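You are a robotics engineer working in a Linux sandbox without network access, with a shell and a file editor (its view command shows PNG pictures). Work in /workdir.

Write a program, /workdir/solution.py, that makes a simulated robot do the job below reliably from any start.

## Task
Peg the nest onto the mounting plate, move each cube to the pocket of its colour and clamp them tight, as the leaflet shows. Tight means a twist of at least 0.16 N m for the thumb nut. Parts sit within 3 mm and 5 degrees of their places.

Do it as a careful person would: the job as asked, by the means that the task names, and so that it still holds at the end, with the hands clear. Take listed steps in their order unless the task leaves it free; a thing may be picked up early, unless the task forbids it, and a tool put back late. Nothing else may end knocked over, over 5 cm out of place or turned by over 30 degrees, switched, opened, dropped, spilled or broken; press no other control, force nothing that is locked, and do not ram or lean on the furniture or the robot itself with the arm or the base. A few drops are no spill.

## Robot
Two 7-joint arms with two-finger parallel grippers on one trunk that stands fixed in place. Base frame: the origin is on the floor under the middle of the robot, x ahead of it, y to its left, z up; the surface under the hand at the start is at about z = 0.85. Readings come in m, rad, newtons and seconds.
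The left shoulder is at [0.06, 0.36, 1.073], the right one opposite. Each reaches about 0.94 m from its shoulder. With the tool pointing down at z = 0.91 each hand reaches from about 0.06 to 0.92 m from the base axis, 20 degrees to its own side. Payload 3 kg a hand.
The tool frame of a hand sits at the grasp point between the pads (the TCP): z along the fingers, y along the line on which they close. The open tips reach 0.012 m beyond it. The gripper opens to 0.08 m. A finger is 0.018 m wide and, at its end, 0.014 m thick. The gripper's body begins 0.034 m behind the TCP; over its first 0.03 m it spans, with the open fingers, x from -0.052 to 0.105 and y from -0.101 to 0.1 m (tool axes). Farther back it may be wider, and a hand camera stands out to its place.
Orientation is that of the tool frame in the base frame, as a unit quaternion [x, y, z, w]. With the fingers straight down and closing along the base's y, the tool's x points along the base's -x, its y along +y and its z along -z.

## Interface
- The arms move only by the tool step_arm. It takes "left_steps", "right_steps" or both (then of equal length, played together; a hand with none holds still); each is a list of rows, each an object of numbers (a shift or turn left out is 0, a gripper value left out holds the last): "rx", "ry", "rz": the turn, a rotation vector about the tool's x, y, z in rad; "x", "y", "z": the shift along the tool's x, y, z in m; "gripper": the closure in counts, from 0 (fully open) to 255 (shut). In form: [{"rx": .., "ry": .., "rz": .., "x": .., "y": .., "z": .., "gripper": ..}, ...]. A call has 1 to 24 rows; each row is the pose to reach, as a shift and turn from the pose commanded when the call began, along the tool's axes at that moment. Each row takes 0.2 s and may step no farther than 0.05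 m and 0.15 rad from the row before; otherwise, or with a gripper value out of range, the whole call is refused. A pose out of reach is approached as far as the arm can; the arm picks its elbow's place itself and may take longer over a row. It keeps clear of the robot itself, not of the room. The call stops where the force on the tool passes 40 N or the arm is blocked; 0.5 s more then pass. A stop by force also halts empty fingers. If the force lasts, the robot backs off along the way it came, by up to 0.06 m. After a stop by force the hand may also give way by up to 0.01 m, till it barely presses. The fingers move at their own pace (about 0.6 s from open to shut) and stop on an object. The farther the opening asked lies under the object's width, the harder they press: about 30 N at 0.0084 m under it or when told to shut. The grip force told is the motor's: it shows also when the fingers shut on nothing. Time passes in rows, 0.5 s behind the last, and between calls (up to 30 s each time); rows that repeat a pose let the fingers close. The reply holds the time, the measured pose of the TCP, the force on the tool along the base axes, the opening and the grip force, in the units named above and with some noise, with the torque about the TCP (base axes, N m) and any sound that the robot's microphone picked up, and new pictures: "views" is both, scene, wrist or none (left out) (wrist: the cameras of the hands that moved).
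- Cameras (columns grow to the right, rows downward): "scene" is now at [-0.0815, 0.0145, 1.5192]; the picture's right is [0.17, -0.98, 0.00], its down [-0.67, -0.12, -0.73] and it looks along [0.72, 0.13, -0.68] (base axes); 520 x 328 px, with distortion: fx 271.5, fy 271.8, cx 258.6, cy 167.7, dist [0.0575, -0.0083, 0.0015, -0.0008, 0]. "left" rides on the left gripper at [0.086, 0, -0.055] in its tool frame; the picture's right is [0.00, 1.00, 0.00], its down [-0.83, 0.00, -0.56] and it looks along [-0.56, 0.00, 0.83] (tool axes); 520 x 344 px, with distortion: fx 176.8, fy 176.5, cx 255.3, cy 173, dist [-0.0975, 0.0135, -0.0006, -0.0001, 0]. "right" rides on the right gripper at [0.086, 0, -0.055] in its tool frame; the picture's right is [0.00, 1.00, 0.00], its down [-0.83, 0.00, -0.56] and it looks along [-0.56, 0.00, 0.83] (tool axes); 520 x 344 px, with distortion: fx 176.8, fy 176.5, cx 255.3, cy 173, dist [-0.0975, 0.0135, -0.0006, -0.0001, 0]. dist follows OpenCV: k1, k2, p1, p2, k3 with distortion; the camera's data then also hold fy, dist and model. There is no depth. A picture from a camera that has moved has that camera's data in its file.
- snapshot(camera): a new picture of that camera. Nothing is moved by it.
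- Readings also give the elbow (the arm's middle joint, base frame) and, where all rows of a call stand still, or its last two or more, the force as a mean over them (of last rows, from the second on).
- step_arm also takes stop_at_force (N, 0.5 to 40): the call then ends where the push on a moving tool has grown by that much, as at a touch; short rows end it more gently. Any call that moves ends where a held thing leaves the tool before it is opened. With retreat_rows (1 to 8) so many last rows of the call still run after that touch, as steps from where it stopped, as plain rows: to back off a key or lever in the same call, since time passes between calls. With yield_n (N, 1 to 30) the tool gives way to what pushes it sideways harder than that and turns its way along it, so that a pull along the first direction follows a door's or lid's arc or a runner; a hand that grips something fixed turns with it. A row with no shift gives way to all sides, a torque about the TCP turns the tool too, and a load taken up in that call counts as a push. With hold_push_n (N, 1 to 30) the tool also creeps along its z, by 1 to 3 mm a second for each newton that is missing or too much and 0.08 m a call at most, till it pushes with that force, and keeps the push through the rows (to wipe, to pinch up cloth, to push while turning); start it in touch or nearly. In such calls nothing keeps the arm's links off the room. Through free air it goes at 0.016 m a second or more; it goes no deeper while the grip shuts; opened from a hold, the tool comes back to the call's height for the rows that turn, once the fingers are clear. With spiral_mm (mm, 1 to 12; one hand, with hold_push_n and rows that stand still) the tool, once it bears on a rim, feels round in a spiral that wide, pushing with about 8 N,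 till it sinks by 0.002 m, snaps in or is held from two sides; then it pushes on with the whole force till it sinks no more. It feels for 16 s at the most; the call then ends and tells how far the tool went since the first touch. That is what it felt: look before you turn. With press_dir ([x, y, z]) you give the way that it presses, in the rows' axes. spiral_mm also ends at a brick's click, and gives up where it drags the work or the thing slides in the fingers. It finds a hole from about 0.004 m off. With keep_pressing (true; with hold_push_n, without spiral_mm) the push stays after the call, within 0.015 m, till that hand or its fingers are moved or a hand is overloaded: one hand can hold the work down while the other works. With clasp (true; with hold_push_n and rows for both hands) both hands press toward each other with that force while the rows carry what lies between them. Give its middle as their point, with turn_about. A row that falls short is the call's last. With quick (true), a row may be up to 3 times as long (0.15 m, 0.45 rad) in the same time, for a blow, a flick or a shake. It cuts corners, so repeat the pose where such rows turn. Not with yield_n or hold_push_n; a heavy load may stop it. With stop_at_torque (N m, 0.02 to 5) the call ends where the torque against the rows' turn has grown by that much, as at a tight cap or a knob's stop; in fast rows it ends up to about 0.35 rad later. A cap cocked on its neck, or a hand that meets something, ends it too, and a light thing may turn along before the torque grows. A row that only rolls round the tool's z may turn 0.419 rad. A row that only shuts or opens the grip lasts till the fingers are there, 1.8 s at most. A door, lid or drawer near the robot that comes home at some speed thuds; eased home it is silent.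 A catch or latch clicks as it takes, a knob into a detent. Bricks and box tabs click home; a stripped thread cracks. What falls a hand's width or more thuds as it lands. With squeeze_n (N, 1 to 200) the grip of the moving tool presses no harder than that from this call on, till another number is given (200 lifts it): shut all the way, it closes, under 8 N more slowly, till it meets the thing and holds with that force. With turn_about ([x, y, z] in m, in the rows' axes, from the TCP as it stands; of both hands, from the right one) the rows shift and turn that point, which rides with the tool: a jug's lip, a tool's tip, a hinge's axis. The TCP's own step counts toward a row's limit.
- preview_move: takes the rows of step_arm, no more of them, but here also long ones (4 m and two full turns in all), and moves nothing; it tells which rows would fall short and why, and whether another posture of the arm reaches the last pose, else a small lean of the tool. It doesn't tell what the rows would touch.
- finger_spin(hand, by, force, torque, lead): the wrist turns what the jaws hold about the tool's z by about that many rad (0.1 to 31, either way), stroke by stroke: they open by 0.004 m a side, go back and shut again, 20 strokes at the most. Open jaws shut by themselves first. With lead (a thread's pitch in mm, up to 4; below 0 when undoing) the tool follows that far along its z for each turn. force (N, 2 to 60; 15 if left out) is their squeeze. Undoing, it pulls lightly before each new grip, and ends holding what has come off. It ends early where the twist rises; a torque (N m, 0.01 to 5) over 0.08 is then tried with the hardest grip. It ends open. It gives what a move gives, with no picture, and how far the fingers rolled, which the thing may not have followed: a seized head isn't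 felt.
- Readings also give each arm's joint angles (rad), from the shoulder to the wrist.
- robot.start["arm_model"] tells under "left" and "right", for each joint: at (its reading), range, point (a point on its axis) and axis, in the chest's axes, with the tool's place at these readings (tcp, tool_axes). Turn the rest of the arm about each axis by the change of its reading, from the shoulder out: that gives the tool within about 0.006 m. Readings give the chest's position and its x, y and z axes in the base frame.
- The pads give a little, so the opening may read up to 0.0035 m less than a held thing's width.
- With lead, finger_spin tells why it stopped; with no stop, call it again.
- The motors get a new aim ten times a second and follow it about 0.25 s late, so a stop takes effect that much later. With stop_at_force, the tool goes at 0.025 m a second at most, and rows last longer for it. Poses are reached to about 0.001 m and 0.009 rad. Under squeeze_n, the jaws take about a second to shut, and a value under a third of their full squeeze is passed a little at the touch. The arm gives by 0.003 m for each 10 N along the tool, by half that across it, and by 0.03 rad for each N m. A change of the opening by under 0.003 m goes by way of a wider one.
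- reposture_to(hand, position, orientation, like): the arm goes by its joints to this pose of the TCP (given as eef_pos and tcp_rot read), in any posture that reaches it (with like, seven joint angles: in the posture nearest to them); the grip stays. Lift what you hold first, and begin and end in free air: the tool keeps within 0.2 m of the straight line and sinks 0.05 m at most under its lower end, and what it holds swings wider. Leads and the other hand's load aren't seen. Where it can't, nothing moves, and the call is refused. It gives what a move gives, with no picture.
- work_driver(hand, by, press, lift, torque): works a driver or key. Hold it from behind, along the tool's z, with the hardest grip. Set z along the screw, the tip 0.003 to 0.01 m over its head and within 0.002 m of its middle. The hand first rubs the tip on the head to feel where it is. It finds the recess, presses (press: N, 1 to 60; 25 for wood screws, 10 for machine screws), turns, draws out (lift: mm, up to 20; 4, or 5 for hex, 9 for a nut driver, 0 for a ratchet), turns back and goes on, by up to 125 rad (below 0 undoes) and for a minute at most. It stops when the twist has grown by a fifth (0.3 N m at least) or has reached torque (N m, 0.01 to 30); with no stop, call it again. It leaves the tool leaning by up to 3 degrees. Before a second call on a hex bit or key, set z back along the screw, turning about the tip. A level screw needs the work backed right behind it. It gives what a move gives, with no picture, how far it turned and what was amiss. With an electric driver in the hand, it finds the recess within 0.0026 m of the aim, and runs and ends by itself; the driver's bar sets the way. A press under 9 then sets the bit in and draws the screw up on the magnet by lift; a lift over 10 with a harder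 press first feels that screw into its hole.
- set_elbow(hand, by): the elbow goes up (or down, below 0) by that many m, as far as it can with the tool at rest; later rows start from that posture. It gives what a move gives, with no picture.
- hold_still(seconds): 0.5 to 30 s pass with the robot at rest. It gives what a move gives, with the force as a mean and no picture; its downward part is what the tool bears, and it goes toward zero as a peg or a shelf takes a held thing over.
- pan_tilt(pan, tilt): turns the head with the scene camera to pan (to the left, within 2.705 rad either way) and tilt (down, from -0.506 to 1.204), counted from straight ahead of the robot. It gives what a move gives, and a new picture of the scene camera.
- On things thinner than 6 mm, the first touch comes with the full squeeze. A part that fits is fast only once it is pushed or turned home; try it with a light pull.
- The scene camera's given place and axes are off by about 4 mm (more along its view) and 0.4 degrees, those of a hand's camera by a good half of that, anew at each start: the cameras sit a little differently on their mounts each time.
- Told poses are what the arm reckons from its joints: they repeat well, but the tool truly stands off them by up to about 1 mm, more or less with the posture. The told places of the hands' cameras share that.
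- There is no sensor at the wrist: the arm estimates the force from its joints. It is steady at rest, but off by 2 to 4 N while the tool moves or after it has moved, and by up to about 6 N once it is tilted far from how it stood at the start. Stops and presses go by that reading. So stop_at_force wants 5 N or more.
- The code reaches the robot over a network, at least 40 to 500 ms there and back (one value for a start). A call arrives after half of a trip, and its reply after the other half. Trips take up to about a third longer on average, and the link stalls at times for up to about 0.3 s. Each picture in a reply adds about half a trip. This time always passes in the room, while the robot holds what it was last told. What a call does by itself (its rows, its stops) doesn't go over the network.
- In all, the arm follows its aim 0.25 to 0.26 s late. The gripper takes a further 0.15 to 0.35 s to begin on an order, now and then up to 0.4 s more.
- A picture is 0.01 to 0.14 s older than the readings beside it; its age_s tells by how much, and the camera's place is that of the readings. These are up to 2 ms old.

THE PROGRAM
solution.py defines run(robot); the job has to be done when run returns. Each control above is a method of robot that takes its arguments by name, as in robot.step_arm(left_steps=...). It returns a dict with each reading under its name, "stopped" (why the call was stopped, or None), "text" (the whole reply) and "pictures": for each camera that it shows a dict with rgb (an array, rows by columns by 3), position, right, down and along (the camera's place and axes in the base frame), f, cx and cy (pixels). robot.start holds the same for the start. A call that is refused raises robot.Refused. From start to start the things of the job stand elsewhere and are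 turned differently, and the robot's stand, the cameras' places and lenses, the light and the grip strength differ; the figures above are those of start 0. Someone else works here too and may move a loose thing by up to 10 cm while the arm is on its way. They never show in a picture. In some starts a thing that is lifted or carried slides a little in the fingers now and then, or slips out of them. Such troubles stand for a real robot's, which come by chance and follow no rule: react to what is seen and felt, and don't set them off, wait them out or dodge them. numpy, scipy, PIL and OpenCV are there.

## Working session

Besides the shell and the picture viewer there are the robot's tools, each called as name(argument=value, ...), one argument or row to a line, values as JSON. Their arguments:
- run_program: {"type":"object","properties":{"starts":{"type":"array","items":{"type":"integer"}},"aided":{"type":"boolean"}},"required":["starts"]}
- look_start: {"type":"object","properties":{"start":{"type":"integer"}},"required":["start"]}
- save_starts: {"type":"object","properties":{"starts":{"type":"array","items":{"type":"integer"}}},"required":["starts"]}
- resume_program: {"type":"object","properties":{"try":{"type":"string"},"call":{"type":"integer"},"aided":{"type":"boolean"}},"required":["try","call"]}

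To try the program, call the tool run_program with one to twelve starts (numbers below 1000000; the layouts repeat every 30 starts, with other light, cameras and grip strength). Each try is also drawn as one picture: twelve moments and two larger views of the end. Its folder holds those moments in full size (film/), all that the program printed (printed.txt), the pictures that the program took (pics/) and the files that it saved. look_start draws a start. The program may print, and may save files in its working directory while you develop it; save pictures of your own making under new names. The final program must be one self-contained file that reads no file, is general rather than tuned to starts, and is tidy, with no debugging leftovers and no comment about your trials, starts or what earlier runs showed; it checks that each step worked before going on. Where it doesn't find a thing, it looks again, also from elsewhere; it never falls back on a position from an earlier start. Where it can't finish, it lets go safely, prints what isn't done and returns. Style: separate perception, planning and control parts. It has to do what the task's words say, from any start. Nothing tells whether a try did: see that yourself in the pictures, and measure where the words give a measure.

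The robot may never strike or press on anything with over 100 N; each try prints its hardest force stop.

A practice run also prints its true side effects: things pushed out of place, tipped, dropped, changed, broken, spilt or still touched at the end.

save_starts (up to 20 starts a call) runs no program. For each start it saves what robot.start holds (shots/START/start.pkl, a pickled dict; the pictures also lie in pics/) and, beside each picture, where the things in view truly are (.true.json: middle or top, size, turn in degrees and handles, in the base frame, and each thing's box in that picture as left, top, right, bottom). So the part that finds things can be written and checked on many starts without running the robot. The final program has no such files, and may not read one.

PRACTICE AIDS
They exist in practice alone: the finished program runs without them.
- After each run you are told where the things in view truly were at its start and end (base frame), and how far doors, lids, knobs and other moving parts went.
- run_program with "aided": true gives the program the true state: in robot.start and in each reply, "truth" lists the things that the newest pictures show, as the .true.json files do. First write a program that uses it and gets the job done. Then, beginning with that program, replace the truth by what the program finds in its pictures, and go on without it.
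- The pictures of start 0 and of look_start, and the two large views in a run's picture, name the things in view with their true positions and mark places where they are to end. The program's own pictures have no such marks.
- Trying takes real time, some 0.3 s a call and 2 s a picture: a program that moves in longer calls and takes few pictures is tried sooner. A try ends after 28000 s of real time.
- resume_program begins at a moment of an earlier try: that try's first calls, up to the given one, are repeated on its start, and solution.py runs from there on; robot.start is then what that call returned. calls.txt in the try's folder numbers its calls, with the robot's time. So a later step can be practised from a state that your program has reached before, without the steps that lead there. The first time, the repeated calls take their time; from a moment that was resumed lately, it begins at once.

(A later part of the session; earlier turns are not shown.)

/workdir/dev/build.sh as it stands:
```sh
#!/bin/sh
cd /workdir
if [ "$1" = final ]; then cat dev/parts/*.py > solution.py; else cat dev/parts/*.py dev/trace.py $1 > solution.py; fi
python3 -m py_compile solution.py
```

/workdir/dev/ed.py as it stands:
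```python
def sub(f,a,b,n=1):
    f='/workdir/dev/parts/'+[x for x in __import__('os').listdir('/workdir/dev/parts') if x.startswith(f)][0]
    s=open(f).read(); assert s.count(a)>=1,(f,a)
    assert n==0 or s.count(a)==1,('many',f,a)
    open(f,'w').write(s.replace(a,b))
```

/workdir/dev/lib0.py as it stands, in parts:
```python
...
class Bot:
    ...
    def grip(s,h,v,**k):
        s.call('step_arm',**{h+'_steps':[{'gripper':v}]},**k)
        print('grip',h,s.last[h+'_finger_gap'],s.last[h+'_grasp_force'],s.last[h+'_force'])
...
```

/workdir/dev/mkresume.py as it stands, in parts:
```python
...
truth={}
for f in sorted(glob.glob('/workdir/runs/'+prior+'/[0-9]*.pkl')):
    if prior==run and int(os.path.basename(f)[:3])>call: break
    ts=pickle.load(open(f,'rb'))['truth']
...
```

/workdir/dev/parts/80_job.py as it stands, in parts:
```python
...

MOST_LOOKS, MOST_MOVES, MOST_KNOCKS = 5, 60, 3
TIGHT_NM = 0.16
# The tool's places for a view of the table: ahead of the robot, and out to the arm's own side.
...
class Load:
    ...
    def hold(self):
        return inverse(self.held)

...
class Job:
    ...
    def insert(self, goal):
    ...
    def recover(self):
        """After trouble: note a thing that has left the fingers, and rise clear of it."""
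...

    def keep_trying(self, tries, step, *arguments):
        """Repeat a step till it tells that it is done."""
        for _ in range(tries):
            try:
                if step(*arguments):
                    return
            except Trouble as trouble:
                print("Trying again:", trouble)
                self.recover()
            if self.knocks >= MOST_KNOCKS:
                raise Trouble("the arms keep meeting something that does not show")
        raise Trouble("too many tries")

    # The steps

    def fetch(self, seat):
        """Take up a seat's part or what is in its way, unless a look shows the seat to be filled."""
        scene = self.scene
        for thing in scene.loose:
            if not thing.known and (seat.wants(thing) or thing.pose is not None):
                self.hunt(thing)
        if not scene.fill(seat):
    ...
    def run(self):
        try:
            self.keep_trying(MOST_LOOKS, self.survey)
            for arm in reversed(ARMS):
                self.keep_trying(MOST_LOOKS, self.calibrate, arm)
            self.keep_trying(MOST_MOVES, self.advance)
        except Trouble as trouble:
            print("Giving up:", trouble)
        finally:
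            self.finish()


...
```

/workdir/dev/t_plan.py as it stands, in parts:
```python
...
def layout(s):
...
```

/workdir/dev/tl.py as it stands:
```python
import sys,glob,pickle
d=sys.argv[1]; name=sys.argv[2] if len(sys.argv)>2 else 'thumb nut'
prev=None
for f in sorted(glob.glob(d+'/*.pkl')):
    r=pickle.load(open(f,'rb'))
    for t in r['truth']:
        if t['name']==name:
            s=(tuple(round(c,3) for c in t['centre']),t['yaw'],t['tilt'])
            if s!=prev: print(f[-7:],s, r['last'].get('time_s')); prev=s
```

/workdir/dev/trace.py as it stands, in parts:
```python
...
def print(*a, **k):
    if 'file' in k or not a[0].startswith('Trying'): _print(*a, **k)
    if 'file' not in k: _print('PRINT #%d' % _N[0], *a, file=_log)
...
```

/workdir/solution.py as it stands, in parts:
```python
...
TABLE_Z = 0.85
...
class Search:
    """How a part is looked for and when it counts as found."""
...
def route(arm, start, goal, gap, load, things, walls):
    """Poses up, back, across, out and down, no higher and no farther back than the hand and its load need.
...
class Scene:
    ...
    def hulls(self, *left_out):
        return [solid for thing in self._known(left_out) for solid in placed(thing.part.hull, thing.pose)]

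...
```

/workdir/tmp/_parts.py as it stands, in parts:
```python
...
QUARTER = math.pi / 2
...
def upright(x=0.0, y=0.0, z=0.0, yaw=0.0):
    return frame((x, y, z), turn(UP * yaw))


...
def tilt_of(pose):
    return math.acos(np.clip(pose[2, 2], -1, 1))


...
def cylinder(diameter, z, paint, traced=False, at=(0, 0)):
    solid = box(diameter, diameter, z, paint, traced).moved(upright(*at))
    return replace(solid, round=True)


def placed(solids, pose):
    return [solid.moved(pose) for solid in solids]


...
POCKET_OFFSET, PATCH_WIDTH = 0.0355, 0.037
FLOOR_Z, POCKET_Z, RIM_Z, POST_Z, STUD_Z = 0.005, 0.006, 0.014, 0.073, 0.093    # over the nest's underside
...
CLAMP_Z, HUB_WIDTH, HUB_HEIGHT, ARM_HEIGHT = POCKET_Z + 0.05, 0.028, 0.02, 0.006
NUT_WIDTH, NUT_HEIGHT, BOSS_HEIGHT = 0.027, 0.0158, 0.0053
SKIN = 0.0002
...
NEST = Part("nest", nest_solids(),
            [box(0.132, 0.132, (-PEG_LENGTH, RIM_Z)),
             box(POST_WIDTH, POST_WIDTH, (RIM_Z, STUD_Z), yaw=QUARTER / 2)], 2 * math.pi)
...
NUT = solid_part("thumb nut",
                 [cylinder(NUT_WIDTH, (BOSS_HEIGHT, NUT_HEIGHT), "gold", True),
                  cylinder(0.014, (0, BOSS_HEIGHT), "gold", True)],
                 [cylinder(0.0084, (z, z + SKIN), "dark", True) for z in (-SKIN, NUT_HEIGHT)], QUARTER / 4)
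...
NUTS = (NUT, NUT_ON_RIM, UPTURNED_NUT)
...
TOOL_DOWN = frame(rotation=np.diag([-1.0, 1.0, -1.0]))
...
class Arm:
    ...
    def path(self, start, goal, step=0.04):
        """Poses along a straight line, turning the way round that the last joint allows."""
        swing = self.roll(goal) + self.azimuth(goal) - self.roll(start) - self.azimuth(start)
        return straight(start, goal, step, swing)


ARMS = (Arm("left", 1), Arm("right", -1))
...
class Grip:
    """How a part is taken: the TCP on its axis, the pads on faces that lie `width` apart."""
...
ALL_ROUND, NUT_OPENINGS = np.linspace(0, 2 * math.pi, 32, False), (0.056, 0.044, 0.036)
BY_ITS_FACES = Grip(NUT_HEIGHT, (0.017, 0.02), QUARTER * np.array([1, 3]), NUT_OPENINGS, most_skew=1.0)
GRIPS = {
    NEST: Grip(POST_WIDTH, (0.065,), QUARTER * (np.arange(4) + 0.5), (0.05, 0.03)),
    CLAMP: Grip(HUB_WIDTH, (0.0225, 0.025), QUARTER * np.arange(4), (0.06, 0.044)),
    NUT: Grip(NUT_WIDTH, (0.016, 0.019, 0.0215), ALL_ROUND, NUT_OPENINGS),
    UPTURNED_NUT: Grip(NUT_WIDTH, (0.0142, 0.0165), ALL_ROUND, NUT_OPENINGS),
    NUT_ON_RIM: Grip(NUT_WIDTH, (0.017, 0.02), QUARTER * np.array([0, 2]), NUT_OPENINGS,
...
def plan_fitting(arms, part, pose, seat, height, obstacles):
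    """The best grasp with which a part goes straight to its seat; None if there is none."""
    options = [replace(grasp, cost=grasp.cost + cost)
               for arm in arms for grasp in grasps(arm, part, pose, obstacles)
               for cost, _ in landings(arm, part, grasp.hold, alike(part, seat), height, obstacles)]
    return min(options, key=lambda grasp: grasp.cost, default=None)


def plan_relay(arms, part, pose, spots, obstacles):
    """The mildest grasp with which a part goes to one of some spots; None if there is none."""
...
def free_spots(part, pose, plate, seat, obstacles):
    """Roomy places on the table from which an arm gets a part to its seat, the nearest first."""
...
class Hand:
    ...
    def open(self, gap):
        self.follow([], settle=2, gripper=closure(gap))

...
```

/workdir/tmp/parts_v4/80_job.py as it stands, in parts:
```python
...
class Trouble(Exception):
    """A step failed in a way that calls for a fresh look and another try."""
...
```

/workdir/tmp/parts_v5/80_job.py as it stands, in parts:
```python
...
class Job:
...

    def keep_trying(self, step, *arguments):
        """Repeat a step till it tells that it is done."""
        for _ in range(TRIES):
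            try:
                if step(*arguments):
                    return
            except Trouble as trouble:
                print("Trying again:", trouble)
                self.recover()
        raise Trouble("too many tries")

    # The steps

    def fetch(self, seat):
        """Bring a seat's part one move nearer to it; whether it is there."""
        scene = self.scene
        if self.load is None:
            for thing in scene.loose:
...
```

resume_program(
  try="033_start172",
  call=173,
  aided=true,
)

```text
start 172: the program ran to its end; ended at 3383 s after 450 calls; force stops 0; side effects: none; picture: runs/037_start172/film.png
truly, at the start (base frame, m): cube nest middle [0.71, 0.123, 0.905], turned -90.0 degrees; blue cube middle [0.885, -0.387, 0.875], turned 117.0 degrees; white cube middle [0.771, -0.496, 0.875], turned 85.0 degrees; red cube middle [0.593, -0.452, 0.875], turned -64.0 degrees; blue cube middle [0.881, -0.295, 0.875], turned 72.0 degrees; cross clamp middle [0.731, 0.296, 0.864], turned -32.0 degrees; thumb nut middle [0.676, 0.02, 0.857], turned -17.0 degrees
truly, at the end (base frame, m): cube nest middle [0.665, -0.102, 0.907], turned -90.0 degrees; blue cube middle [0.545, 0.108, 0.875], turned -161.0 degrees; white cube middle [0.484, -0.129, 0.875], turned -175.0 degrees; red cube middle [0.544, -0.282, 0.875], turned -11.0 degrees; blue cube middle [0.486, -0.014, 0.875], turned 101.0 degrees; cross clamp middle [0.664, -0.312, 0.86], turned -64.0 degrees; thumb nut middle [0.644, -0.055, 0.884], turned -103.0 degrees
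truly, parts that move: feeder power switch turns from -12 (shut) to 12 (open) degrees: -12 at the start, -12 to -12 on the way, -12 at the end; hopper lid turns from 0 (shut) to 110 (open) degrees: -0 at the start, -0 to -0 on the way, -0 at the end
Giving up: too many tries
Not done: the blue cube is not in place; the blue cube is not in place; the red cube is not in place; the white cube is not in place; the cross clamp is not in place; the thumb nut is not in place; the thumb nut is not tight.
```

```bash
cd /workdir; grep -E "^(PRINT|DROP|PICK|LETGO|RESUME)" runs/037_start172/log.txt | cut -c1-150 | awk '{k=$0; sub(/#[0-9]+/,"",k); if(k==p){c++}else{if(c)print "   x"c; print; c=0}; p=k} END{if(c)print "   x"c}' | head -40; python3 dev/tl.py runs/037_start172 "thumb nut" | head -12; grep nutfit runs/037_start172/log.txt | tail -4 | cut -c1-200
```

```text
RESUME [True, True, True, True, True, True, False]
PRINT #0 Trying again: there is no way to take the thumb nut
PICK cross clamp (0.6650 -0.1025 0.9205 y45.0 t1.9) right lean 0.00 settle [0. 0. 0.] open 0.060 cost 11.1 [0.     0.     0.0225]
LETGO cross clamp (0.6643 -0.3127 0.8501 y26.3 t0.3) vs seat None
PICK white cube (0.6309 -0.1377 0.8712 y-0.7 t0.0) right lean 0.25 settle [ 0.   0.  -0.4] open 0.080 cost 29.3 [-0.0082 -0.0193  0.046 ]
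LETGO white cube (0.4856 -0.1321 0.8570 y-16.4 t0.3) vs seat None
PICK red cube (0.7003 -0.1378 0.8719 y-0.7 t0.0) right lean 0.00 settle [0. 0. 0.] open 0.056 cost 14.8 [0.    0.    0.046]
LETGO red cube (0.5444 -0.2830 0.8509 y-10.9 t0.1) vs seat None
PICK blue cube (0.6296 -0.0682 0.8727 y0.1 t0.0) right lean 0.00 settle [ 0.   0.  -0.2] open 0.080 cost 11.9 [0.    0.    0.046]
LETGO blue cube (0.4853 -0.0128 0.8511 y0.7 t0.3) vs seat None
PICK blue cube (0.7007 -0.0667 0.8718 y-0.5 t0.0) right lean 0.00 settle [0. 0. 0.] open 0.080 cost 13.5 [0.    0.    0.046]
LETGO blue cube (0.5450 0.1074 0.8517 y19.1 t0.6) vs seat None
PRINT #94 Trying again: the thumb nut is not where it was
PRINT #94 Trying again: there is no way to take the thumb nut
   x1
PICK thumb nut (0.6538 -0.0559 0.8758 y-2.2 t38.7) right lean 0.68 settle [-0.07  0.67  0.  ] open 0.056 cost 13.7 [0.0072 0.0007 0.019 ]
PRINT #116 Trying again: the fingers did not close on the thumb nut as they should
PRINT #120 Trying again: the thumb nut is not where it was
PRINT #120 Trying again: there is no way to take the thumb nut
   x41
PRINT #448 Giving up: too many tries
PRINT #450 Not done: the blue cube is not in place; the blue cube is not in place; the red cube is not in place; the white cube is not in place; the c
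002.pkl ((0.666, -0.055, 0.892), -132.0, 73) 437.5
030.pkl ((0.666, -0.056, 0.892), -130.0, 74) 527.0
088.pkl ((0.648, -0.056, 0.882), -162.0, 43) 772.7
118.pkl ((0.644, -0.055, 0.884), -103.0, 90) 923.0
   fit thumb nut/RIM (0.6432 -0.0547 0.8741 y159.0 t2.8) d [ -1.  -18.9  24. ] q 0.51/0.89 n191 any nutfit v2 err [ 1.  -0.4  3.7] dyaw -8.0 truetilt 90
   fit thumb nut/RIM (0.6413 -0.0545 0.8697 y164.7 t0.8) d [ 1.6 -6.7  5.1] q 0.79/1.00 n194 any nutfit v2 err [-0.  -0.2 -0.8] dyaw -2.3 truetilt 90
   fit thumb nut/RIM (0.6425 -0.0590 0.8739 y164.3 t5.9) d [ -1.3 -23.5  23.8] q 0.59/0.80 n188 any nutfit v2 err [-0.3 -4.4  3.6] dyaw -2.7 truetilt 90
   fit thumb nut/RIM (0.6408 -0.0543 0.8702 y162.8 t2.4) d [ 1.9 -7.8  5.5] q 0.79/1.00 n195 any nutfit v2 err [-0.2 -0.2 -0.5] dyaw -4.2 truetilt 90
```

```bash
cd /workdir; cat > tmp/e4.py <<'E'
import sys; sys.path.insert(0,'dev')
from ed import sub
sub('60','''BY_ITS_FACES = Grip(NUT_HEIGHT, (0.017, 0.02), QUARTER * np.array([1, 3]), NUT_OPENINGS, most_skew=1.0)
''','''BY_ITS_FACES = Grip(NUT_HEIGHT, (0.017, 0.02, 0.026), QUARTER * np.array([1, 3]), NUT_OPENINGS, most_skew=1.0)
BY_ITS_BOSS = Grip(BOSS_WIDTH, (0.024,), ALL_ROUND, NUT_OPENINGS)
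''')
sub('60','(0.016, 0.019, 0.0215), ALL_ROUND','(0.016, 0.019, 0.0215, 0.024), ALL_ROUND')
sub('60','(0.0142, 0.0165), ALL_ROUND, NUT_OPENINGS)','(0.0142, 0.0165), ALL_ROUND, NUT_OPENINGS, spare=BY_ITS_BOSS)')
sub('20','NUT_WIDTH, NUT_HEIGHT, BOSS_HEIGHT = 0.027, 0.0158, 0.0053','NUT_WIDTH, NUT_HEIGHT, BOSS_WIDTH, BOSS_HEIGHT = 0.027, 0.0158, 0.014, 0.0053')
sub('20','cylinder(0.014, (0, BOSS_HEIGHT)','cylinder(BOSS_WIDTH, (0, BOSS_HEIGHT)')
sub('80','MOST_LOOKS, MOST_MOVES, MOST_KNOCKS = 5, 60, 3\n','MOST_MOVES, MOST_SETBACKS, MOST_KNOCKS = 60, 12, 3\n')
s=open('dev/parts/80_job.py').read()
a=s.index('    def keep_trying'); b=s.index('    # The steps')
s=s[:a]+'''    def keep_trying(self, step, *arguments):
        """Repeat a step till it tells that it is done, unless trouble follows on trouble."""
        setbacks = 0
        for _ in range(MOST_MOVES):
            try:
                if step(*arguments):
                    return
                setbacks = 0
            except Trouble as trouble:
                setbacks += 1
                if setbacks >= MOST_SETBACKS or self.knocks >= MOST_KNOCKS:
                    raise
                print("Trying again:", trouble)
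                self.recover()
        raise Trouble("too many moves")

'''+s[b:]
s=s.replace('keep_trying(MOST_LOOKS, ','keep_trying(').replace('keep_trying(MOST_MOVES, ','keep_trying(')
open('dev/parts/80_job.py','w').write(s)
E
python3 tmp/e4.py; cat > tmp/d4.py <<'E'
import sys; sys.path.insert(0,'dev')
from t_plan import *
rng=np.random.default_rng(1)
plate,things,fixed=layout(11)
seat=plate@upright(z=0.085)
fix=fixed+placed(NEST.hull,plate)
for part in NUTS:
  for k in range(5):
    p=plate@upright(yaw=QUARTER*k)@upright(POCKET_OFFSET+rng.uniform(-0.012,0.012),POCKET_OFFSET+rng.uniform(-0.012,0.012),FLOOR_Z+rng.normal(0,0.0005),rng.uniform(0,6.28))
    t0=time.time()
    g=plan_fitting(ARMS,part,p,seat,0.048,fix) if part is NUT else None
    g=g or plan_relay(ARMS,part,p,free_spots(part,p,plate,seat,fix),fix)
    print(NUTS.index(part),p[:3,3],'NONE' if g is None else '%s w%.3f lean %.2f h %.3f'%(g.arm.side[0],g.grip.width,tilt_of(g.hold@TOOL_DOWN),g.hold[2,3]),'%.0fs'%(time.time()-t0))
E
python3 tmp/d4.py; sed -n '/def finish/,$p' dev/parts/80_job.py
```

```text
0 [ 0.7  -0.05  0.87] r w0.027 lean 0.00 h 0.024 3s
0 [ 0.63 -0.07  0.87] r w0.027 lean 0.00 h 0.024 3s
0 [ 0.62 -0.12  0.87] r w0.027 lean 0.00 h 0.024 2s
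0 [ 0.7  -0.13  0.87] r w0.027 lean 0.00 h 0.024 1s
0 [ 0.69 -0.07  0.87] r w0.027 lean 0.00 h 0.024 3s
1 [ 0.7  -0.07  0.87] r w0.016 lean 0.00 h 0.026 3s
1 [ 0.62 -0.05  0.87] r w0.016 lean 0.00 h 0.026 4s
1 [ 0.63 -0.15  0.87] r w0.016 lean 0.00 h 0.026 3s
1 [ 0.7  -0.14  0.87] r w0.016 lean 0.00 h 0.026 1s
1 [ 0.68 -0.06  0.87] r w0.016 lean 0.00 h 0.026 3s
2 [ 0.7  -0.06  0.87] r w0.014 lean 0.00 h 0.024 8s
2 [ 0.62 -0.06  0.87] r w0.014 lean 0.00 h 0.024 11s
2 [ 0.63 -0.14  0.87] r w0.014 lean 0.00 h 0.024 12s
2 [ 0.7  -0.13  0.87] r w0.014 lean 0.00 h 0.024 8s
2 [ 0.7  -0.06  0.87] r w0.014 lean 0.00 h 0.024 9s
    def finish(self):
        """Leave the hands empty and clear, and tell what is not done."""
        for release in (self.set_down, self.lower_load):
            with contextlib.suppress(Trouble):
                if self.load:
                    release()
        for hand in self.hands.values():
            with contextlib.suppress(Trouble):
                self.park(hand)
        self.scene.vacancy()
        undone = ["the %s is not in place" % seat.part.name for seat in self.scene.seats if seat.thing is None]
        undone += [] if self.tight else ["the thumb nut is not tight"]
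        print("Not done: %s." % "; ".join(undone) if undone else "The fixture is built and clamped tight.")

    def run(self):
        try:
            self.keep_trying(self.survey)
            for arm in reversed(ARMS):
                self.keep_trying(self.calibrate, arm)
            self.keep_trying(self.advance)
        except Trouble as trouble:
            print("Giving up:", trouble)
        finally:
            self.finish()


def run(robot):
    Job(robot).run()
```

```bash
cd /workdir; python3 - <<'E'
import sys; sys.path.insert(0,'dev')
from ed import sub
sub('80','''                setbacks += 1
                if setbacks >= MOST_SETBACKS or self.knocks >= MOST_KNOCKS:
                    raise
                print("Trying again:", trouble)
                self.recover()
''','''                self.recover()
                setbacks += 1
                if setbacks >= MOST_SETBACKS or self.knocks >= MOST_KNOCKS:
                    raise
                print("Trying again:", trouble)
''')
s=open('dev/mkresume.py').read()
s=s.replace("glob.glob('/workdir/runs/'+prior+'/[0-9]*.pkl')","glob.glob(d+'/[0-9]*.pkl')").replace("if prior==run and int(","if int(")
open('dev/mkresume.py','w').write(s)
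E
head -3 runs/037_start172/calls.txt; grep -n "^120 \|^293 " runs/037_start172/calls.txt; grep -A1 "^#119 " runs/037_start172/log.txt | cut -c1-100; python3 dev/mkresume.py 037_start172 120 033_start172; grep "^_TR" dev/x_res.py | cut -c1-420; sh dev/build.sh dev/x_res.py
```

```text
1 3.3 s step_arm
2 5.5 s step_arm
3 5.9 s snapshot
120:120 278.0 s step_arm
293:293 927.0 s snapshot
#119 step_arm {'right_steps': "11 rows, last {'x': -0.0368, 'y': 0.0022, 'z': 0.0446, 'rx': -0.0032,
      t926.7 [ 0.6474 -0.0562  0.9668] F [0.7, 0.0, -1.4] T [0.06, 0.03, 0.12] gap 0.0563 0.1 
_TR={'white cube': [([0.484, -0.129, 0.875], -175.0)], 'nest kit tray': [([0.71, 0.21, 0.857], -90.0)], 'blue cube': [([0.545, 0.108, 0.875], -161.0), ([0.486, -0.014, 0.875], 101.0)], 'red cube': [([0.544, -0.282, 0.875], -11.0)], 'cube nest': [([0.665, -0.102, 0.907], -90.0)], 'cross clamp': [([0.664, -0.312, 0.86], -64.0)], 'cube fixture leaflet': [([0.97, -0.01, 0.983], -90.0)], 'thumb nut': [([0.644, -0.055, 0.8
```

resume_program(
  try="037_start172",
  call=293,
  aided=true,
)

```text
start 172: the program ran to its end; ended at 1503 s after 179 calls; force stops 0; side effects: none; picture: runs/038_start172/film.png
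truly, at the start (base frame, m): cube nest middle [0.71, 0.123, 0.905], turned -90.0 degrees; blue cube middle [0.885, -0.387, 0.875], turned 117.0 degrees; white cube middle [0.771, -0.496, 0.875], turned 85.0 degrees; red cube middle [0.593, -0.452, 0.875], turned -64.0 degrees; blue cube middle [0.881, -0.295, 0.875], turned 72.0 degrees; cross clamp middle [0.731, 0.296, 0.864], turned -32.0 degrees; thumb nut middle [0.676, 0.02, 0.857], turned -17.0 degrees
truly, at the end (base frame, m): cube nest middle [0.665, -0.102, 0.907], turned -90.0 degrees; blue cube middle [0.63, -0.066, 0.896], turned -180.0 degrees; white cube middle [0.629, -0.136, 0.896], turned 180.0 degrees; red cube middle [0.699, -0.136, 0.896], turned -1.0 degrees; blue cube middle [0.7, -0.066, 0.896], turned 89.0 degrees; cross clamp middle [0.664, -0.101, 0.931], turned -46.0 degrees; thumb nut middle [0.665, -0.102, 0.949], turned -57.0 degrees
truly, parts that move: feeder power switch turns from -12 (shut) to 12 (open) degrees: -12 at the start, -12 to -12 on the way, -12 at the end
The thumb nut bears a twist of 0.39 N m and stands 1.0 mm over the clamp.
The fixture is built and clamped tight.
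```

```bash
cd /workdir; grep -E "^(PRINT|DROP|PICK|LETGO|RESUME)" runs/038_start172/log.txt | cut -c1-150; sh dev/build.sh final; awk 'length>120{print FILENAME": "FNR": "length}' dev/parts/*.py; python3 - <<'E'
import ast,re
src=open('/workdir/solution.py').read()
t=ast.parse(src)
names=set()
for n in ast.walk(t):
    if isinstance(n,(ast.FunctionDef,ast.ClassDef)): names.add(n.name)
for n in t.body:
    if isinstance(n,ast.Assign):
        for x in ast.walk(n.targets[0]):
            if isinstance(x,ast.Name): names.add(x.id)
print([n for n in sorted(names) if len(re.findall(r'\b'+n+r'\b',src))<2])
for f in ast.walk(t):
    if isinstance(f,ast.FunctionDef):
        st={x.id for x in ast.walk(f) if isinstance(x,ast.Name) and isinstance(x.ctx,ast.Store)}|{a.arg for a in f.args.args}
        ld={x.id for x in ast.walk(f) if isinstance(x,ast.Name) and isinstance(x.ctx,ast.Load)}
        if st-ld-{'_','self'}: print(f.name,st-ld-{'_','self'})
E
```

```text
RESUME [True, False, False, False, False, False, False]
PICK thumb nut/RIM (0.6416 -0.0556 0.8727 y165.8 t0.0) right lean 0.00 settle [-0.05 -0.7  -0.14] open 0.056 cost 16.9 [0.   0.   0.02]
LETGO thumb nut (0.4542 0.0784 0.8466 y176.6 t0.3) vs seat None
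PICK blue cube (0.4862 -0.0151 0.8504 y-169.8 t0.0) right lean 0.00 settle [0. 0. 0.] open 0.080 cost 1.7 [0.    0.    0.046]
LETGO blue cube (0.7008 -0.0670 0.8724 y179.7 t0.2) vs seat [ 0.6 -0.1  1.3]
PICK blue cube (0.5443 0.1069 0.8496 y-71.9 t0.0) left lean 0.00 settle [0. 0. 0.] open 0.080 cost 1.6 [0.    0.    0.046]
LETGO blue cube (0.6304 -0.0692 0.8712 y-90.0 t0.1) vs seat [ 0.2 -0.2  0.1]
PICK red cube (0.5442 -0.2833 0.8506 y78.9 t0.0) right lean 0.00 settle [0. 0. 0.] open 0.080 cost 1.4 [0.    0.    0.046]
LETGO red cube (0.7006 -0.1376 0.8725 y89.7 t0.2) vs seat [0.2 0.2 1.3]
PICK white cube (0.4839 -0.1300 0.8505 y-86.0 t0.0) right lean 0.00 settle [0. 0. 0.] open 0.080 cost 1.4 [0.    0.    0.046]
LETGO white cube (0.6299 -0.1372 0.8728 y-89.8 t0.3) vs seat [-0.5  0.1  1.6]
PICK cross clamp (0.6645 -0.3132 0.8508 y25.0 t0.0) right lean 0.00 settle [0. 0. 0.] open 0.060 cost 1.0 [0.     0.     0.0225]
PRINT #91 Trying again: the cross clamp does not go in
LETGO cross clamp (0.6651 -0.1033 0.9223 y45.2 t3.1) vs seat [-0.8 -1.6  1. ]
PICK thumb nut/UP (0.4489 0.0778 0.8506 y-0.3 t0.0) right lean 0.00 settle [0. 0. 0.] open 0.056 cost 11.4 [0.     0.     0.0142]
LETGO thumb nut (0.6654 -0.1028 0.9493 y-68.4 t0.2) vs seat [-0.4  0.2 -1. ]
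PRINT #177 The thumb nut bears a twist of 0.39 N m and stands 1.0 mm over the clamp.
PRINT #179 The fixture is built and clamped tight.
dev/parts/50_find.py: 95: 121
dev/parts/80_job.py: 55: 122
['__getitem__']
```

```bash
cd /workdir; python3 - <<'E'
import sys; sys.path.insert(0,'dev')
from ed import sub
sub('50','''    **dict.fromkeys(NUTS, Search(nut_score, TABLE_Z, 0.012, np.zeros(1), (0.02, 0.02, 0.003, 0.2, 0.2, 0.01), 0.2, 0.3)),
''','''    **dict.fromkeys(NUTS, Search(nut_score, TABLE_Z, 0.012, np.zeros(1),
                                 (0.02, 0.02, 0.003, 0.2, 0.2, 0.01), 0.2, 0.3)),
''')
sub('80','''        poses = route(hand.arm, hand.aim, goal, max(hand.gap, gap or 0), carried, self.scene.hulls(), self.scene.backdrop)
''','''        widest = max(hand.gap, gap or 0)
        poses = route(hand.arm, hand.aim, goal, widest, carried, self.scene.hulls(), self.scene.backdrop)
''')
E
sh dev/build.sh final; rm -rf tmp/parts_v6; cp -r dev/parts tmp/parts_v6; awk 'length>120' solution.py | wc -l; wc -l solution.py; grep -c "open(" solution.py; grep -n "open(" solution.py | head -12
```

```text
0
1833 solution.py
7
1186:    def open(self, gap):
1620:            hand.open(grasp.opening)
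1630:        load.hand.open(gap)
1671:            giver.open(grip.openings[0])
1677:                    hand.open(grip.openings[0])
1782:        hand.open(grasp.opening)
1785:        hand.open(grasp.opening)
```

run_program(
  starts=[202,203,204,205,206,207,208,209,210,211,212,213],
)

```text
start 202: the program ran to its end; ended at 1660 s after 495 calls; force stops 0; side effects: none; picture: runs/039_start202/film.png
truly, at the start (base frame, m): cube nest middle [0.71, 0.123, 0.905], turned -90.0 degrees; blue cube middle [0.885, -0.387, 0.875], turned 117.0 degrees; white cube middle [0.771, -0.496, 0.875], turned 85.0 degrees; red cube middle [0.593, -0.452, 0.875], turned -64.0 degrees; blue cube middle [0.881, -0.295, 0.875], turned 72.0 degrees; cross clamp middle [0.731, 0.296, 0.864], turned -32.0 degrees; thumb nut middle [0.676, 0.02, 0.857], turned -17.0 degrees
truly, at the end (base frame, m): cube nest middle [0.665, -0.102, 0.907], turned -90.0 degrees; blue cube middle [0.7, -0.066, 0.896], turned 179.0 degrees; white cube middle [0.63, -0.135, 0.896], turned 179.0 degrees; red cube middle [0.699, -0.136, 0.896], turned -1.0 degrees; blue cube middle [0.631, -0.066, 0.896], turned 90.0 degrees; cross clamp middle [0.665, -0.101, 0.931], turned -45.0 degrees; thumb nut middle [0.665, -0.102, 0.949], turned -147.0 degrees
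truly, parts that move: feeder power switch turns from -12 (shut) to 12 (open) degrees: -12 at the start, -12 to -12 on the way, -12 at the end; hopper lid turns from 0 (shut) to 110 (open) degrees: -0 at the start, -0 to -0 on the way, -0 at the end
Trying again: the thumb nut does not lie in the fingers as it should
Trying again: the fingers did not close on the thumb nut as they should
Trying again: the thumb nut is not where it was
Trying again: there is no way to take the thumb nut
Trying again: the thumb nut is not where it was
Trying again: there is no way to take the thumb nut
The thumb nut bears a twist of 0.46 N m and stands 0.2 mm over the clamp.
The fixture is built and clamped tight.

start 203: the program ran to its end; ended at 672 s after 220 calls; force stops 0; side effects: none; picture: runs/039_start203/film.png
truly, at the start (base frame, m): cube nest middle [0.734, 0.121, 0.906], turned -88.0 degrees; blue cube middle [0.922, -0.374, 0.875], turned 107.0 degrees; white cube middle [0.803, -0.154, 0.875], turned 136.0 degrees; red cube middle [0.812, -0.313, 0.875], turned -73.0 degrees; blue cube middle [0.922, -0.236, 0.875], turned -6.0 degrees; cross clamp middle [0.691, 0.331, 0.864], turned 28.0 degrees; thumb nut middle [0.605, 0.147, 0.858], turned -77.0 degrees; nest kit tray middle [0.71, 0.26, 0.857], turned -90.0 degrees
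truly, at the end (base frame, m): cube nest middle [0.665, -0.052, 0.907], turned -90.0 degrees; blue cube middle [0.7, -0.016, 0.896], turned 179.0 degrees; white cube middle [0.63, -0.086, 0.896], turned 90.0 degrees; red cube middle [0.699, -0.086, 0.896], turned -1.0 degrees; blue cube middle [0.631, -0.016, 0.896], turned 0.0 degrees; cross clamp middle [0.665, -0.051, 0.931], turned 44.0 degrees; thumb nut middle [0.665, -0.052, 0.949], turned -141.0 degrees
The thumb nut bears a twist of 0.30 N m and stands 1.3 mm over the clamp.
The fixture is built and clamped tight.

start 204: the program ran to its end; ended at 621 s after 219 calls; force stops 0; side effects: none; picture: runs/039_start204/film.png
truly, at the start (base frame, m): cube nest middle [0.798, 0.213, 0.906], turned 12.0 degrees; blue cube middle [0.865, -0.335, 0.875], turned 176.0 degrees; white cube middle [0.816, -0.179, 0.875], turned -125.0 degrees; red cube middle [0.643, -0.172, 0.875], turned 56.0 degrees; blue cube middle [0.781, -0.334, 0.875], turned -26.0 degrees; cross clamp middle [0.759, 0.393, 0.864], turned -159.0 degrees; thumb nut middle [0.524, 0.357, 0.857], turned 128.0 degrees; nest kit tray middle [0.76, 0.31, 0.857], turned -90.0 degrees
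truly, at the end (base frame, m): cube nest middle [0.715, -0.001, 0.907], turned -90.0 degrees; blue cube middle [0.68, 0.034, 0.896], turned -180.0 degrees; white cube middle [0.68, -0.036, 0.896], turned -89.0 degrees; red cube middle [0.749, -0.036, 0.896], turned 90.0 degrees; blue cube middle [0.75, 0.034, 0.896], turned 180.0 degrees; cross clamp middle [0.715, -0.001, 0.931], turned -135.0 degrees; thumb nut middle [0.715, -0.001, 0.949], turned 65.0 degrees
truly, parts that move: feeder power switch turns from -12 (shut) to 12 (open) degrees: -12 at the start, -12 to -12 on the way, -12 at the end; hopper lid turns from 0 (shut) to 110 (open) degrees: -0 at the start, -0 to -0 on the way, -0 at the end
Trying again: the nest does not go in
The thumb nut bears a twist of 0.63 N m and stands 1.3 mm over the clamp.
The fixture is built and clamped tight.

start 205: the program ran to its end; ended at 656 s after 205 calls; force stops 0; side effects: none; picture: runs/039_start205/film.png
truly, at the start (base frame, m): cube nest middle [0.556, 0.119, 0.905], turned -43.0 degrees; blue cube middle [0.746, -0.165, 0.875], turned -168.0 degrees; white cube middle [0.891, -0.452, 0.875], turned -170.0 degrees; red cube middle [0.674, -0.399, 0.875], turned -174.0 degrees; blue cube middle [0.784, -0.341, 0.875], turned 97.0 degrees; cross clamp middle [0.703, 0.324, 0.864], turned 117.0 degrees; thumb nut middle [0.741, 0.435, 0.862], turned 160.0 degrees; nest kit tray middle [0.71, 0.31, 0.857], turned -90.0 degrees
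truly, at the end (base frame, m): cube nest middle [0.665, -0.002, 0.907], turned -90.0 degrees; blue cube middle [0.63, 0.034, 0.896], turned -180.0 degrees; white cube middle [0.63, -0.036, 0.896], turned -90.0 degrees; red cube middle [0.699, -0.036, 0.896], turned -91.0 degrees; blue cube middle [0.7, 0.033, 0.896], turned 180.0 degrees; cross clamp middle [0.664, -0.001, 0.931], turned 135.0 degrees; thumb nut middle [0.665, -0.002, 0.949], turned 132.0 degrees; nest kit tray middle [0.71, 0.31, 0.857], turned -90.0 degrees
The thumb nut bears a twist of 0.39 N m and stands 0.5 mm over the clamp.
The fixture is built and clamped tight.

start 206: the program ran to its end; ended at 631 s after 227 calls; force stops 0; side effects: none; picture: runs/039_start206/film.png
truly, at the start (base frame, m): cube nest middle [0.72, 0.271, 0.906], turned 39.0 degrees; blue cube middle [0.958, -0.142, 0.875], turned -179.0 degrees; white cube middle [0.731, -0.13, 0.875], turned -91.0 degrees; red cube middle [0.686, -0.266, 0.875], turned 84.0 degrees; blue cube middle [0.589, -0.274, 0.875], turned 12.0 degrees; cross clamp middle [0.725, 0.465, 0.864], turned -48.0 degrees; thumb nut middle [0.559, 0.256, 0.858], turned -67.0 degrees; nest kit tray middle [0.71, 0.41, 0.857], turned -90.0 degrees
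truly, at the end (base frame, m): cube nest middle [0.665, 0.098, 0.907], turned -90.0 degrees; blue cube middle [0.63, 0.134, 0.896], turned -91.0 degrees; white cube middle [0.629, 0.064, 0.896], turned -90.0 degrees; red cube middle [0.699, 0.063, 0.896], turned 89.0 degrees; blue cube middle [0.7, 0.132, 0.896], turned -1.0 degrees; cross clamp middle [0.665, 0.098, 0.931], turned -46.0 degrees; thumb nut middle [0.665, 0.098, 0.949], turned -87.0 degrees; nest kit tray middle [0.71, 0.41, 0.857], turned -90.0 degrees
The thumb nut bears a twist of 0.65 N m and stands 0.9 mm over the clamp.
The fixture is built and clamped tight.

start 207: the program ran to its end; ended at 627 s after 222 calls; force stops 0; side effects: none; picture: runs/039_start207/film.png
truly, at the start (base frame, m): cube nest middle [0.508, 0.068, 0.905], turned -140.0 degrees; blue cube middle [0.848, -0.473, 0.875], turned 26.0 degrees; white cube middle [0.934, -0.275, 0.875], turned 32.0 degrees; red cube middle [0.484, -0.245, 0.875], turned -122.0 degrees; blue cube middle [0.593, -0.269, 0.875], turned 13.0 degrees; cross clamp middle [0.675, 0.315, 0.864], turned -48.0 degrees; thumb nut middle [0.524, 0.333, 0.857], turned 105.0 degrees; nest kit tray middle [0.66, 0.26, 0.857], turned -90.0 degrees; cube fixture leaflet middle [0.92, 0.04, 0.983], turned -90.0 degrees; feeder power switch middle [0.971, 0.308, 0.964], turned to -12.0 degrees (shut -12.0, open 12.0)
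truly, at the end (base frame, m): cube nest middle [0.615, -0.052, 0.907], turned -90.0 degrees; blue cube middle [0.58, -0.016, 0.896], turned 89.0 degrees; white cube middle [0.579, -0.086, 0.896], turned 90.0 degrees; red cube middle [0.65, -0.086, 0.896], turned -90.0 degrees; blue cube middle [0.65, -0.016, 0.896], turned 90.0 degrees; cross clamp middle [0.615, -0.051, 0.931], turned -45.0 degrees; thumb nut middle [0.615, -0.052, 0.949], turned 40.0 degrees; nest kit tray middle [0.66, 0.26, 0.857], turned -90.0 degrees
truly, parts that move: feeder power switch turns from -12 (shut) to 12 (open) degrees: -12 at the start, -12 to -12 on the way, -12 at the end; emergency stop button slides from 0 (shut) to 5 (open) mm: 0 at the start, 0 to 0 on the way, 0 at the end
The thumb nut bears a twist of 0.51 N m and stands -0.2 mm over the clamp.
The fixture is built and clamped tight.

start 208: the program ran to its end; ended at 573 s after 195 calls; force stops 0; side effects: none; picture: runs/039_start208/film.png
truly, at the start (base frame, m): cube nest middle [0.667, 0.031, 0.906], turned 164.0 degrees; blue cube middle [0.832, -0.39, 0.875], turned -93.0 degrees; white cube middle [0.758, -0.508, 0.875], turned 169.0 degrees; red cube middle [0.552, -0.588, 0.875], turned -85.0 degrees; blue cube middle [0.652, -0.291, 0.875], turned 83.0 degrees; cross clamp middle [0.675, 0.215, 0.864], turned -48.0 degrees; thumb nut middle [0.5, 0.214, 0.858], turned -161.0 degrees; nest kit tray middle [0.66, 0.16, 0.857], turned -90.0 degrees
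truly, at the end (base frame, m): cube nest middle [0.615, -0.151, 0.907], turned -90.0 degrees; blue cube middle [0.581, -0.115, 0.896], turned -90.0 degrees; white cube middle [0.58, -0.185, 0.896], turned -91.0 degrees; red cube middle [0.649, -0.186, 0.896], turned -1.0 degrees; blue cube middle [0.65, -0.116, 0.896], turned 89.0 degrees; cross clamp middle [0.615, -0.151, 0.931], turned -46.0 degrees; thumb nut middle [0.615, -0.151, 0.949], turned 156.0 degrees
truly, parts that move: feeder power switch turns from -12 (shut) to 12 (open) degrees: -12 at the start, -12 to -12 on the way, -12 at the end
The thumb nut bears a twist of 0.38 N m and stands 0.5 mm over the clamp.
The fixture is built and clamped tight.

start 209: the program ran to its end; ended at 789 s after 272 calls; force stops 0; side effects: none; picture: runs/039_start209/film.png
truly, at the start (base frame, m): cube nest middle [0.774, 0.183, 0.906], turned 79.0 degrees; blue cube middle [0.759, -0.351, 0.875], turned 58.0 degrees; white cube middle [0.796, -0.227, 0.875], turned 84.0 degrees; red cube middle [0.904, -0.439, 0.875], turned 74.0 degrees; blue cube middle [0.579, -0.182, 0.875], turned 36.0 degrees; cross clamp middle [0.725, 0.365, 0.864], turned -48.0 degrees; thumb nut middle [0.562, 0.174, 0.858], turned -40.0 degrees; nest kit tray middle [0.71, 0.31, 0.857], turned -90.0 degrees; cube fixture leaflet middle [0.97, 0.09, 0.983], turned -90.0 degrees
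truly, at the end (base frame, m): cube nest middle [0.665, -0.001, 0.907], turned -90.0 degrees; blue cube middle [0.7, 0.034, 0.896], turned 90.0 degrees; white cube middle [0.63, -0.036, 0.896], turned 90.0 degrees; red cube middle [0.7, -0.036, 0.896], turned 89.0 degrees; blue cube middle [0.631, 0.034, 0.896], turned 90.0 degrees; cross clamp middle [0.665, -0.001, 0.931], turned -45.0 degrees; thumb nut middle [0.665, -0.001, 0.949], turned -171.0 degrees; nest kit tray middle [0.71, 0.31, 0.857], turned -90.0 degrees
truly, parts that move: feeder power switch turns from -12 (shut) to 12 (open) degrees: -12 at the start, -12 to -12 on the way, -12 at the end
Trying again: the left hand did not arrive (stopped in row 7 (left hand): the held thing left the tool; the commanded pose is now the measured one)
Trying again: the left hand did not arrive (stopped in row 8 (left hand): the held thing left the tool; the commanded pose is now the measured one)
Trying again: the left hand did not arrive (stopped in row 6 (left hand): the held thing left the tool; the commanded pose is now the measured one)
The thumb nut bears a twist of 0.55 N m and stands 0.4 mm over the clamp.
The fixture is built and clamped tight.

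start 210: the program ran to its end; ended at 608 s after 206 calls; force stops 0; side effects: none; picture: runs/039_start210/film.png
truly, at the start (base frame, m): cube nest middle [0.546, 0.228, 0.903], turned 113.0 degrees; blue cube middle [0.814, -0.188, 0.875], turned 103.0 degrees; white cube middle [0.551, -0.079, 0.875], turned 18.0 degrees; red cube middle [0.894, -0.218, 0.875], turned 49.0 degrees; blue cube middle [0.777, -0.086, 0.875], turned 16.0 degrees; cross clamp middle [0.715, 0.46, 0.864], turned 19.0 degrees; thumb nut middle [0.606, 0.356, 0.858], turned -117.0 degrees; nest kit tray middle [0.71, 0.36, 0.857], turned -90.0 degrees
truly, at the end (base frame, m): cube nest middle [0.665, 0.048, 0.907], turned -90.0 degrees; blue cube middle [0.63, 0.083, 0.896], turned 180.0 degrees; white cube middle [0.629, 0.014, 0.896], turned 0.0 degrees; red cube middle [0.699, 0.013, 0.896], turned 89.0 degrees; blue cube middle [0.7, 0.083, 0.896], turned 0.0 degrees; cross clamp middle [0.665, 0.049, 0.931], turned 45.0 degrees; thumb nut middle [0.665, 0.048, 0.949], turned -163.0 degrees; nest kit tray middle [0.71, 0.36, 0.857], turned -90.0 degrees
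truly, parts that move: hopper lid turns from 0 (shut) to 110 (open) degrees: -0 at the start, -0 to -0 on the way, -0 at the end
The thumb nut bears a twist of 0.32 N m and stands -0.1 mm over the clamp.
The fixture is built and clamped tight.

start 211: the program ran to its end; ended at 669 s after 208 calls; force stops 0; side effects: none; picture: runs/039_start211/film.png
truly, at the start (base frame, m): cube nest middle [0.65, 0.217, 0.906], turned -162.0 degrees; blue cube middle [0.725, -0.27, 0.875], turned -178.0 degrees; white cube middle [0.84, -0.264, 0.875], turned -107.0 degrees; red cube middle [0.681, -0.135, 0.875], turned -66.0 degrees; blue cube middle [0.885, -0.375, 0.875], turned -41.0 degrees; cross clamp middle [0.675, 0.415, 0.864], turned -48.0 degrees; thumb nut middle [0.534, 0.542, 0.858], turned 146.0 degrees; nest kit tray middle [0.66, 0.361, 0.857], turned -90.0 degrees; cube fixture leaflet middle [0.92, 0.14, 0.983], turned -90.0 degrees
truly, at the end (base frame, m): cube nest middle [0.615, 0.048, 0.907], turned -90.0 degrees; blue cube middle [0.65, 0.082, 0.896], turned 179.0 degrees; white cube middle [0.579, 0.013, 0.896], turned -90.0 degrees; red cube middle [0.649, 0.013, 0.896], turned 0.0 degrees; blue cube middle [0.58, 0.083, 0.896], turned -1.0 degrees; cross clamp middle [0.615, 0.048, 0.931], turned -50.0 degrees; thumb nut middle [0.615, 0.048, 0.949], turned 124.0 degrees; nest kit tray middle [0.66, 0.361, 0.857], turned -90.0 degrees
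truly, parts that move: feeder power switch turns from -12 (shut) to 12 (open) degrees: -12 at the start, -12 to -12 on the way, -12 at the end; hopper lid turns from 0 (shut) to 110 (open) degrees: -0 at the start, -0 to -0 on the way, -0 at the end
The thumb nut bears a twist of 0.54 N m and stands -0.1 mm over the clamp.
The fixture is built and clamped tight.

start 212: the program ran to its end; ended at 630 s after 211 calls; force stops 0; side effects: none; picture: runs/039_start212/film.png
truly, at the start (base frame, m): cube nest middle [0.776, 0.296, 0.906], turned 94.0 degrees; blue cube middle [0.689, -0.191, 0.875], turned -21.0 degrees; white cube middle [0.833, -0.276, 0.875], turned 26.0 degrees; red cube middle [0.924, -0.267, 0.875], turned 120.0 degrees; blue cube middle [0.572, -0.221, 0.875], turned -130.0 degrees; cross clamp middle [0.725, 0.465, 0.864], turned -48.0 degrees; thumb nut middle [0.584, 0.389, 0.858], turned 126.0 degrees; nest kit tray middle [0.71, 0.41, 0.857], turned -90.0 degrees; cube fixture leaflet middle [0.97, 0.19, 0.983], turned -90.0 degrees
truly, at the end (base frame, m): cube nest middle [0.665, 0.098, 0.907], turned -90.0 degrees; blue cube middle [0.63, 0.134, 0.896], turned -1.0 degrees; white cube middle [0.629, 0.063, 0.896], turned 89.0 degrees; red cube middle [0.7, 0.063, 0.896], turned 180.0 degrees; blue cube middle [0.7, 0.133, 0.896], turned -91.0 degrees; cross clamp middle [0.665, 0.098, 0.931], turned -46.0 degrees; thumb nut middle [0.665, 0.098, 0.949], turned 87.0 degrees; nest kit tray middle [0.71, 0.409, 0.857], turned -90.0 degrees
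truly, parts that move: feeder power switch turns from -12 (shut) to 12 (open) degrees: -12 at the start, -12 to -12 on the way, -12 at the end
The thumb nut bears a twist of 0.38 N m and stands -0.1 mm over the clamp.
The fixture is built and clamped tight.

start 213: the program ran to its end; ended at 729 s after 223 calls; force stops 0; side effects: none; picture: runs/039_start213/film.png
truly, at the start (base frame, m): cube nest middle [0.55, 0.183, 0.901], turned 3.0 degrees; blue cube middle [0.726, -0.393, 0.875], turned 177.0 degrees; white cube middle [0.951, -0.354, 0.875], turned -16.0 degrees; red cube middle [0.739, -0.236, 0.875], turned -106.0 degrees; blue cube middle [0.542, -0.395, 0.875], turned -72.0 degrees; cross clamp middle [0.725, 0.315, 0.864], turned -48.0 degrees; thumb nut middle [0.581, 0.341, 0.858], turned 80.0 degrees; nest kit tray middle [0.71, 0.26, 0.857], turned -90.0 degrees
truly, at the end (base frame, m): cube nest middle [0.665, -0.052, 0.907], turned -90.0 degrees; blue cube middle [0.63, -0.016, 0.896], turned 179.0 degrees; white cube middle [0.629, -0.086, 0.896], turned -1.0 degrees; red cube middle [0.699, -0.086, 0.896], turned -91.0 degrees; blue cube middle [0.7, -0.017, 0.896], turned -1.0 degrees; cross clamp middle [0.665, -0.052, 0.931], turned -47.0 degrees; thumb nut middle [0.665, -0.052, 0.949], turned 76.0 degrees
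truly, parts that move: feeder power switch turns from -12 (shut) to 12 (open) degrees: -12 at the start, -12 to -12 on the way, -12 at the end
Trying again: the left hand did not arrive (stopped in row 12 (left hand): the held thing left the tool; the commanded pose is now the measured one)
The thumb nut bears a twist of 0.32 N m and stands 0.7 mm over the clamp.
The fixture is built and clamped tight.
```

```bash
cd /workdir; ls; ls runs | tail -30; wc -l solution.py; ls runs/039_start211
```

```text
__pycache__
dev
pics
runs
shots
solution.py
start0
tmp
033_start129
033_start133
033_start154
033_start161
033_start166
033_start172
033_start177
033_start183
034_start154
035_start154
036_start129
036_start133
036_start154
036_start161
036_start172
036_start188
037_start172
038_start172
039_start202
039_start203
039_start204
039_start205
039_start206
039_start207
039_start208
039_start209
039_start210
039_start211
039_start212
039_start213
1833 solution.py
calls.txt
film
film.png
pics
printed.txt
solution.py
```

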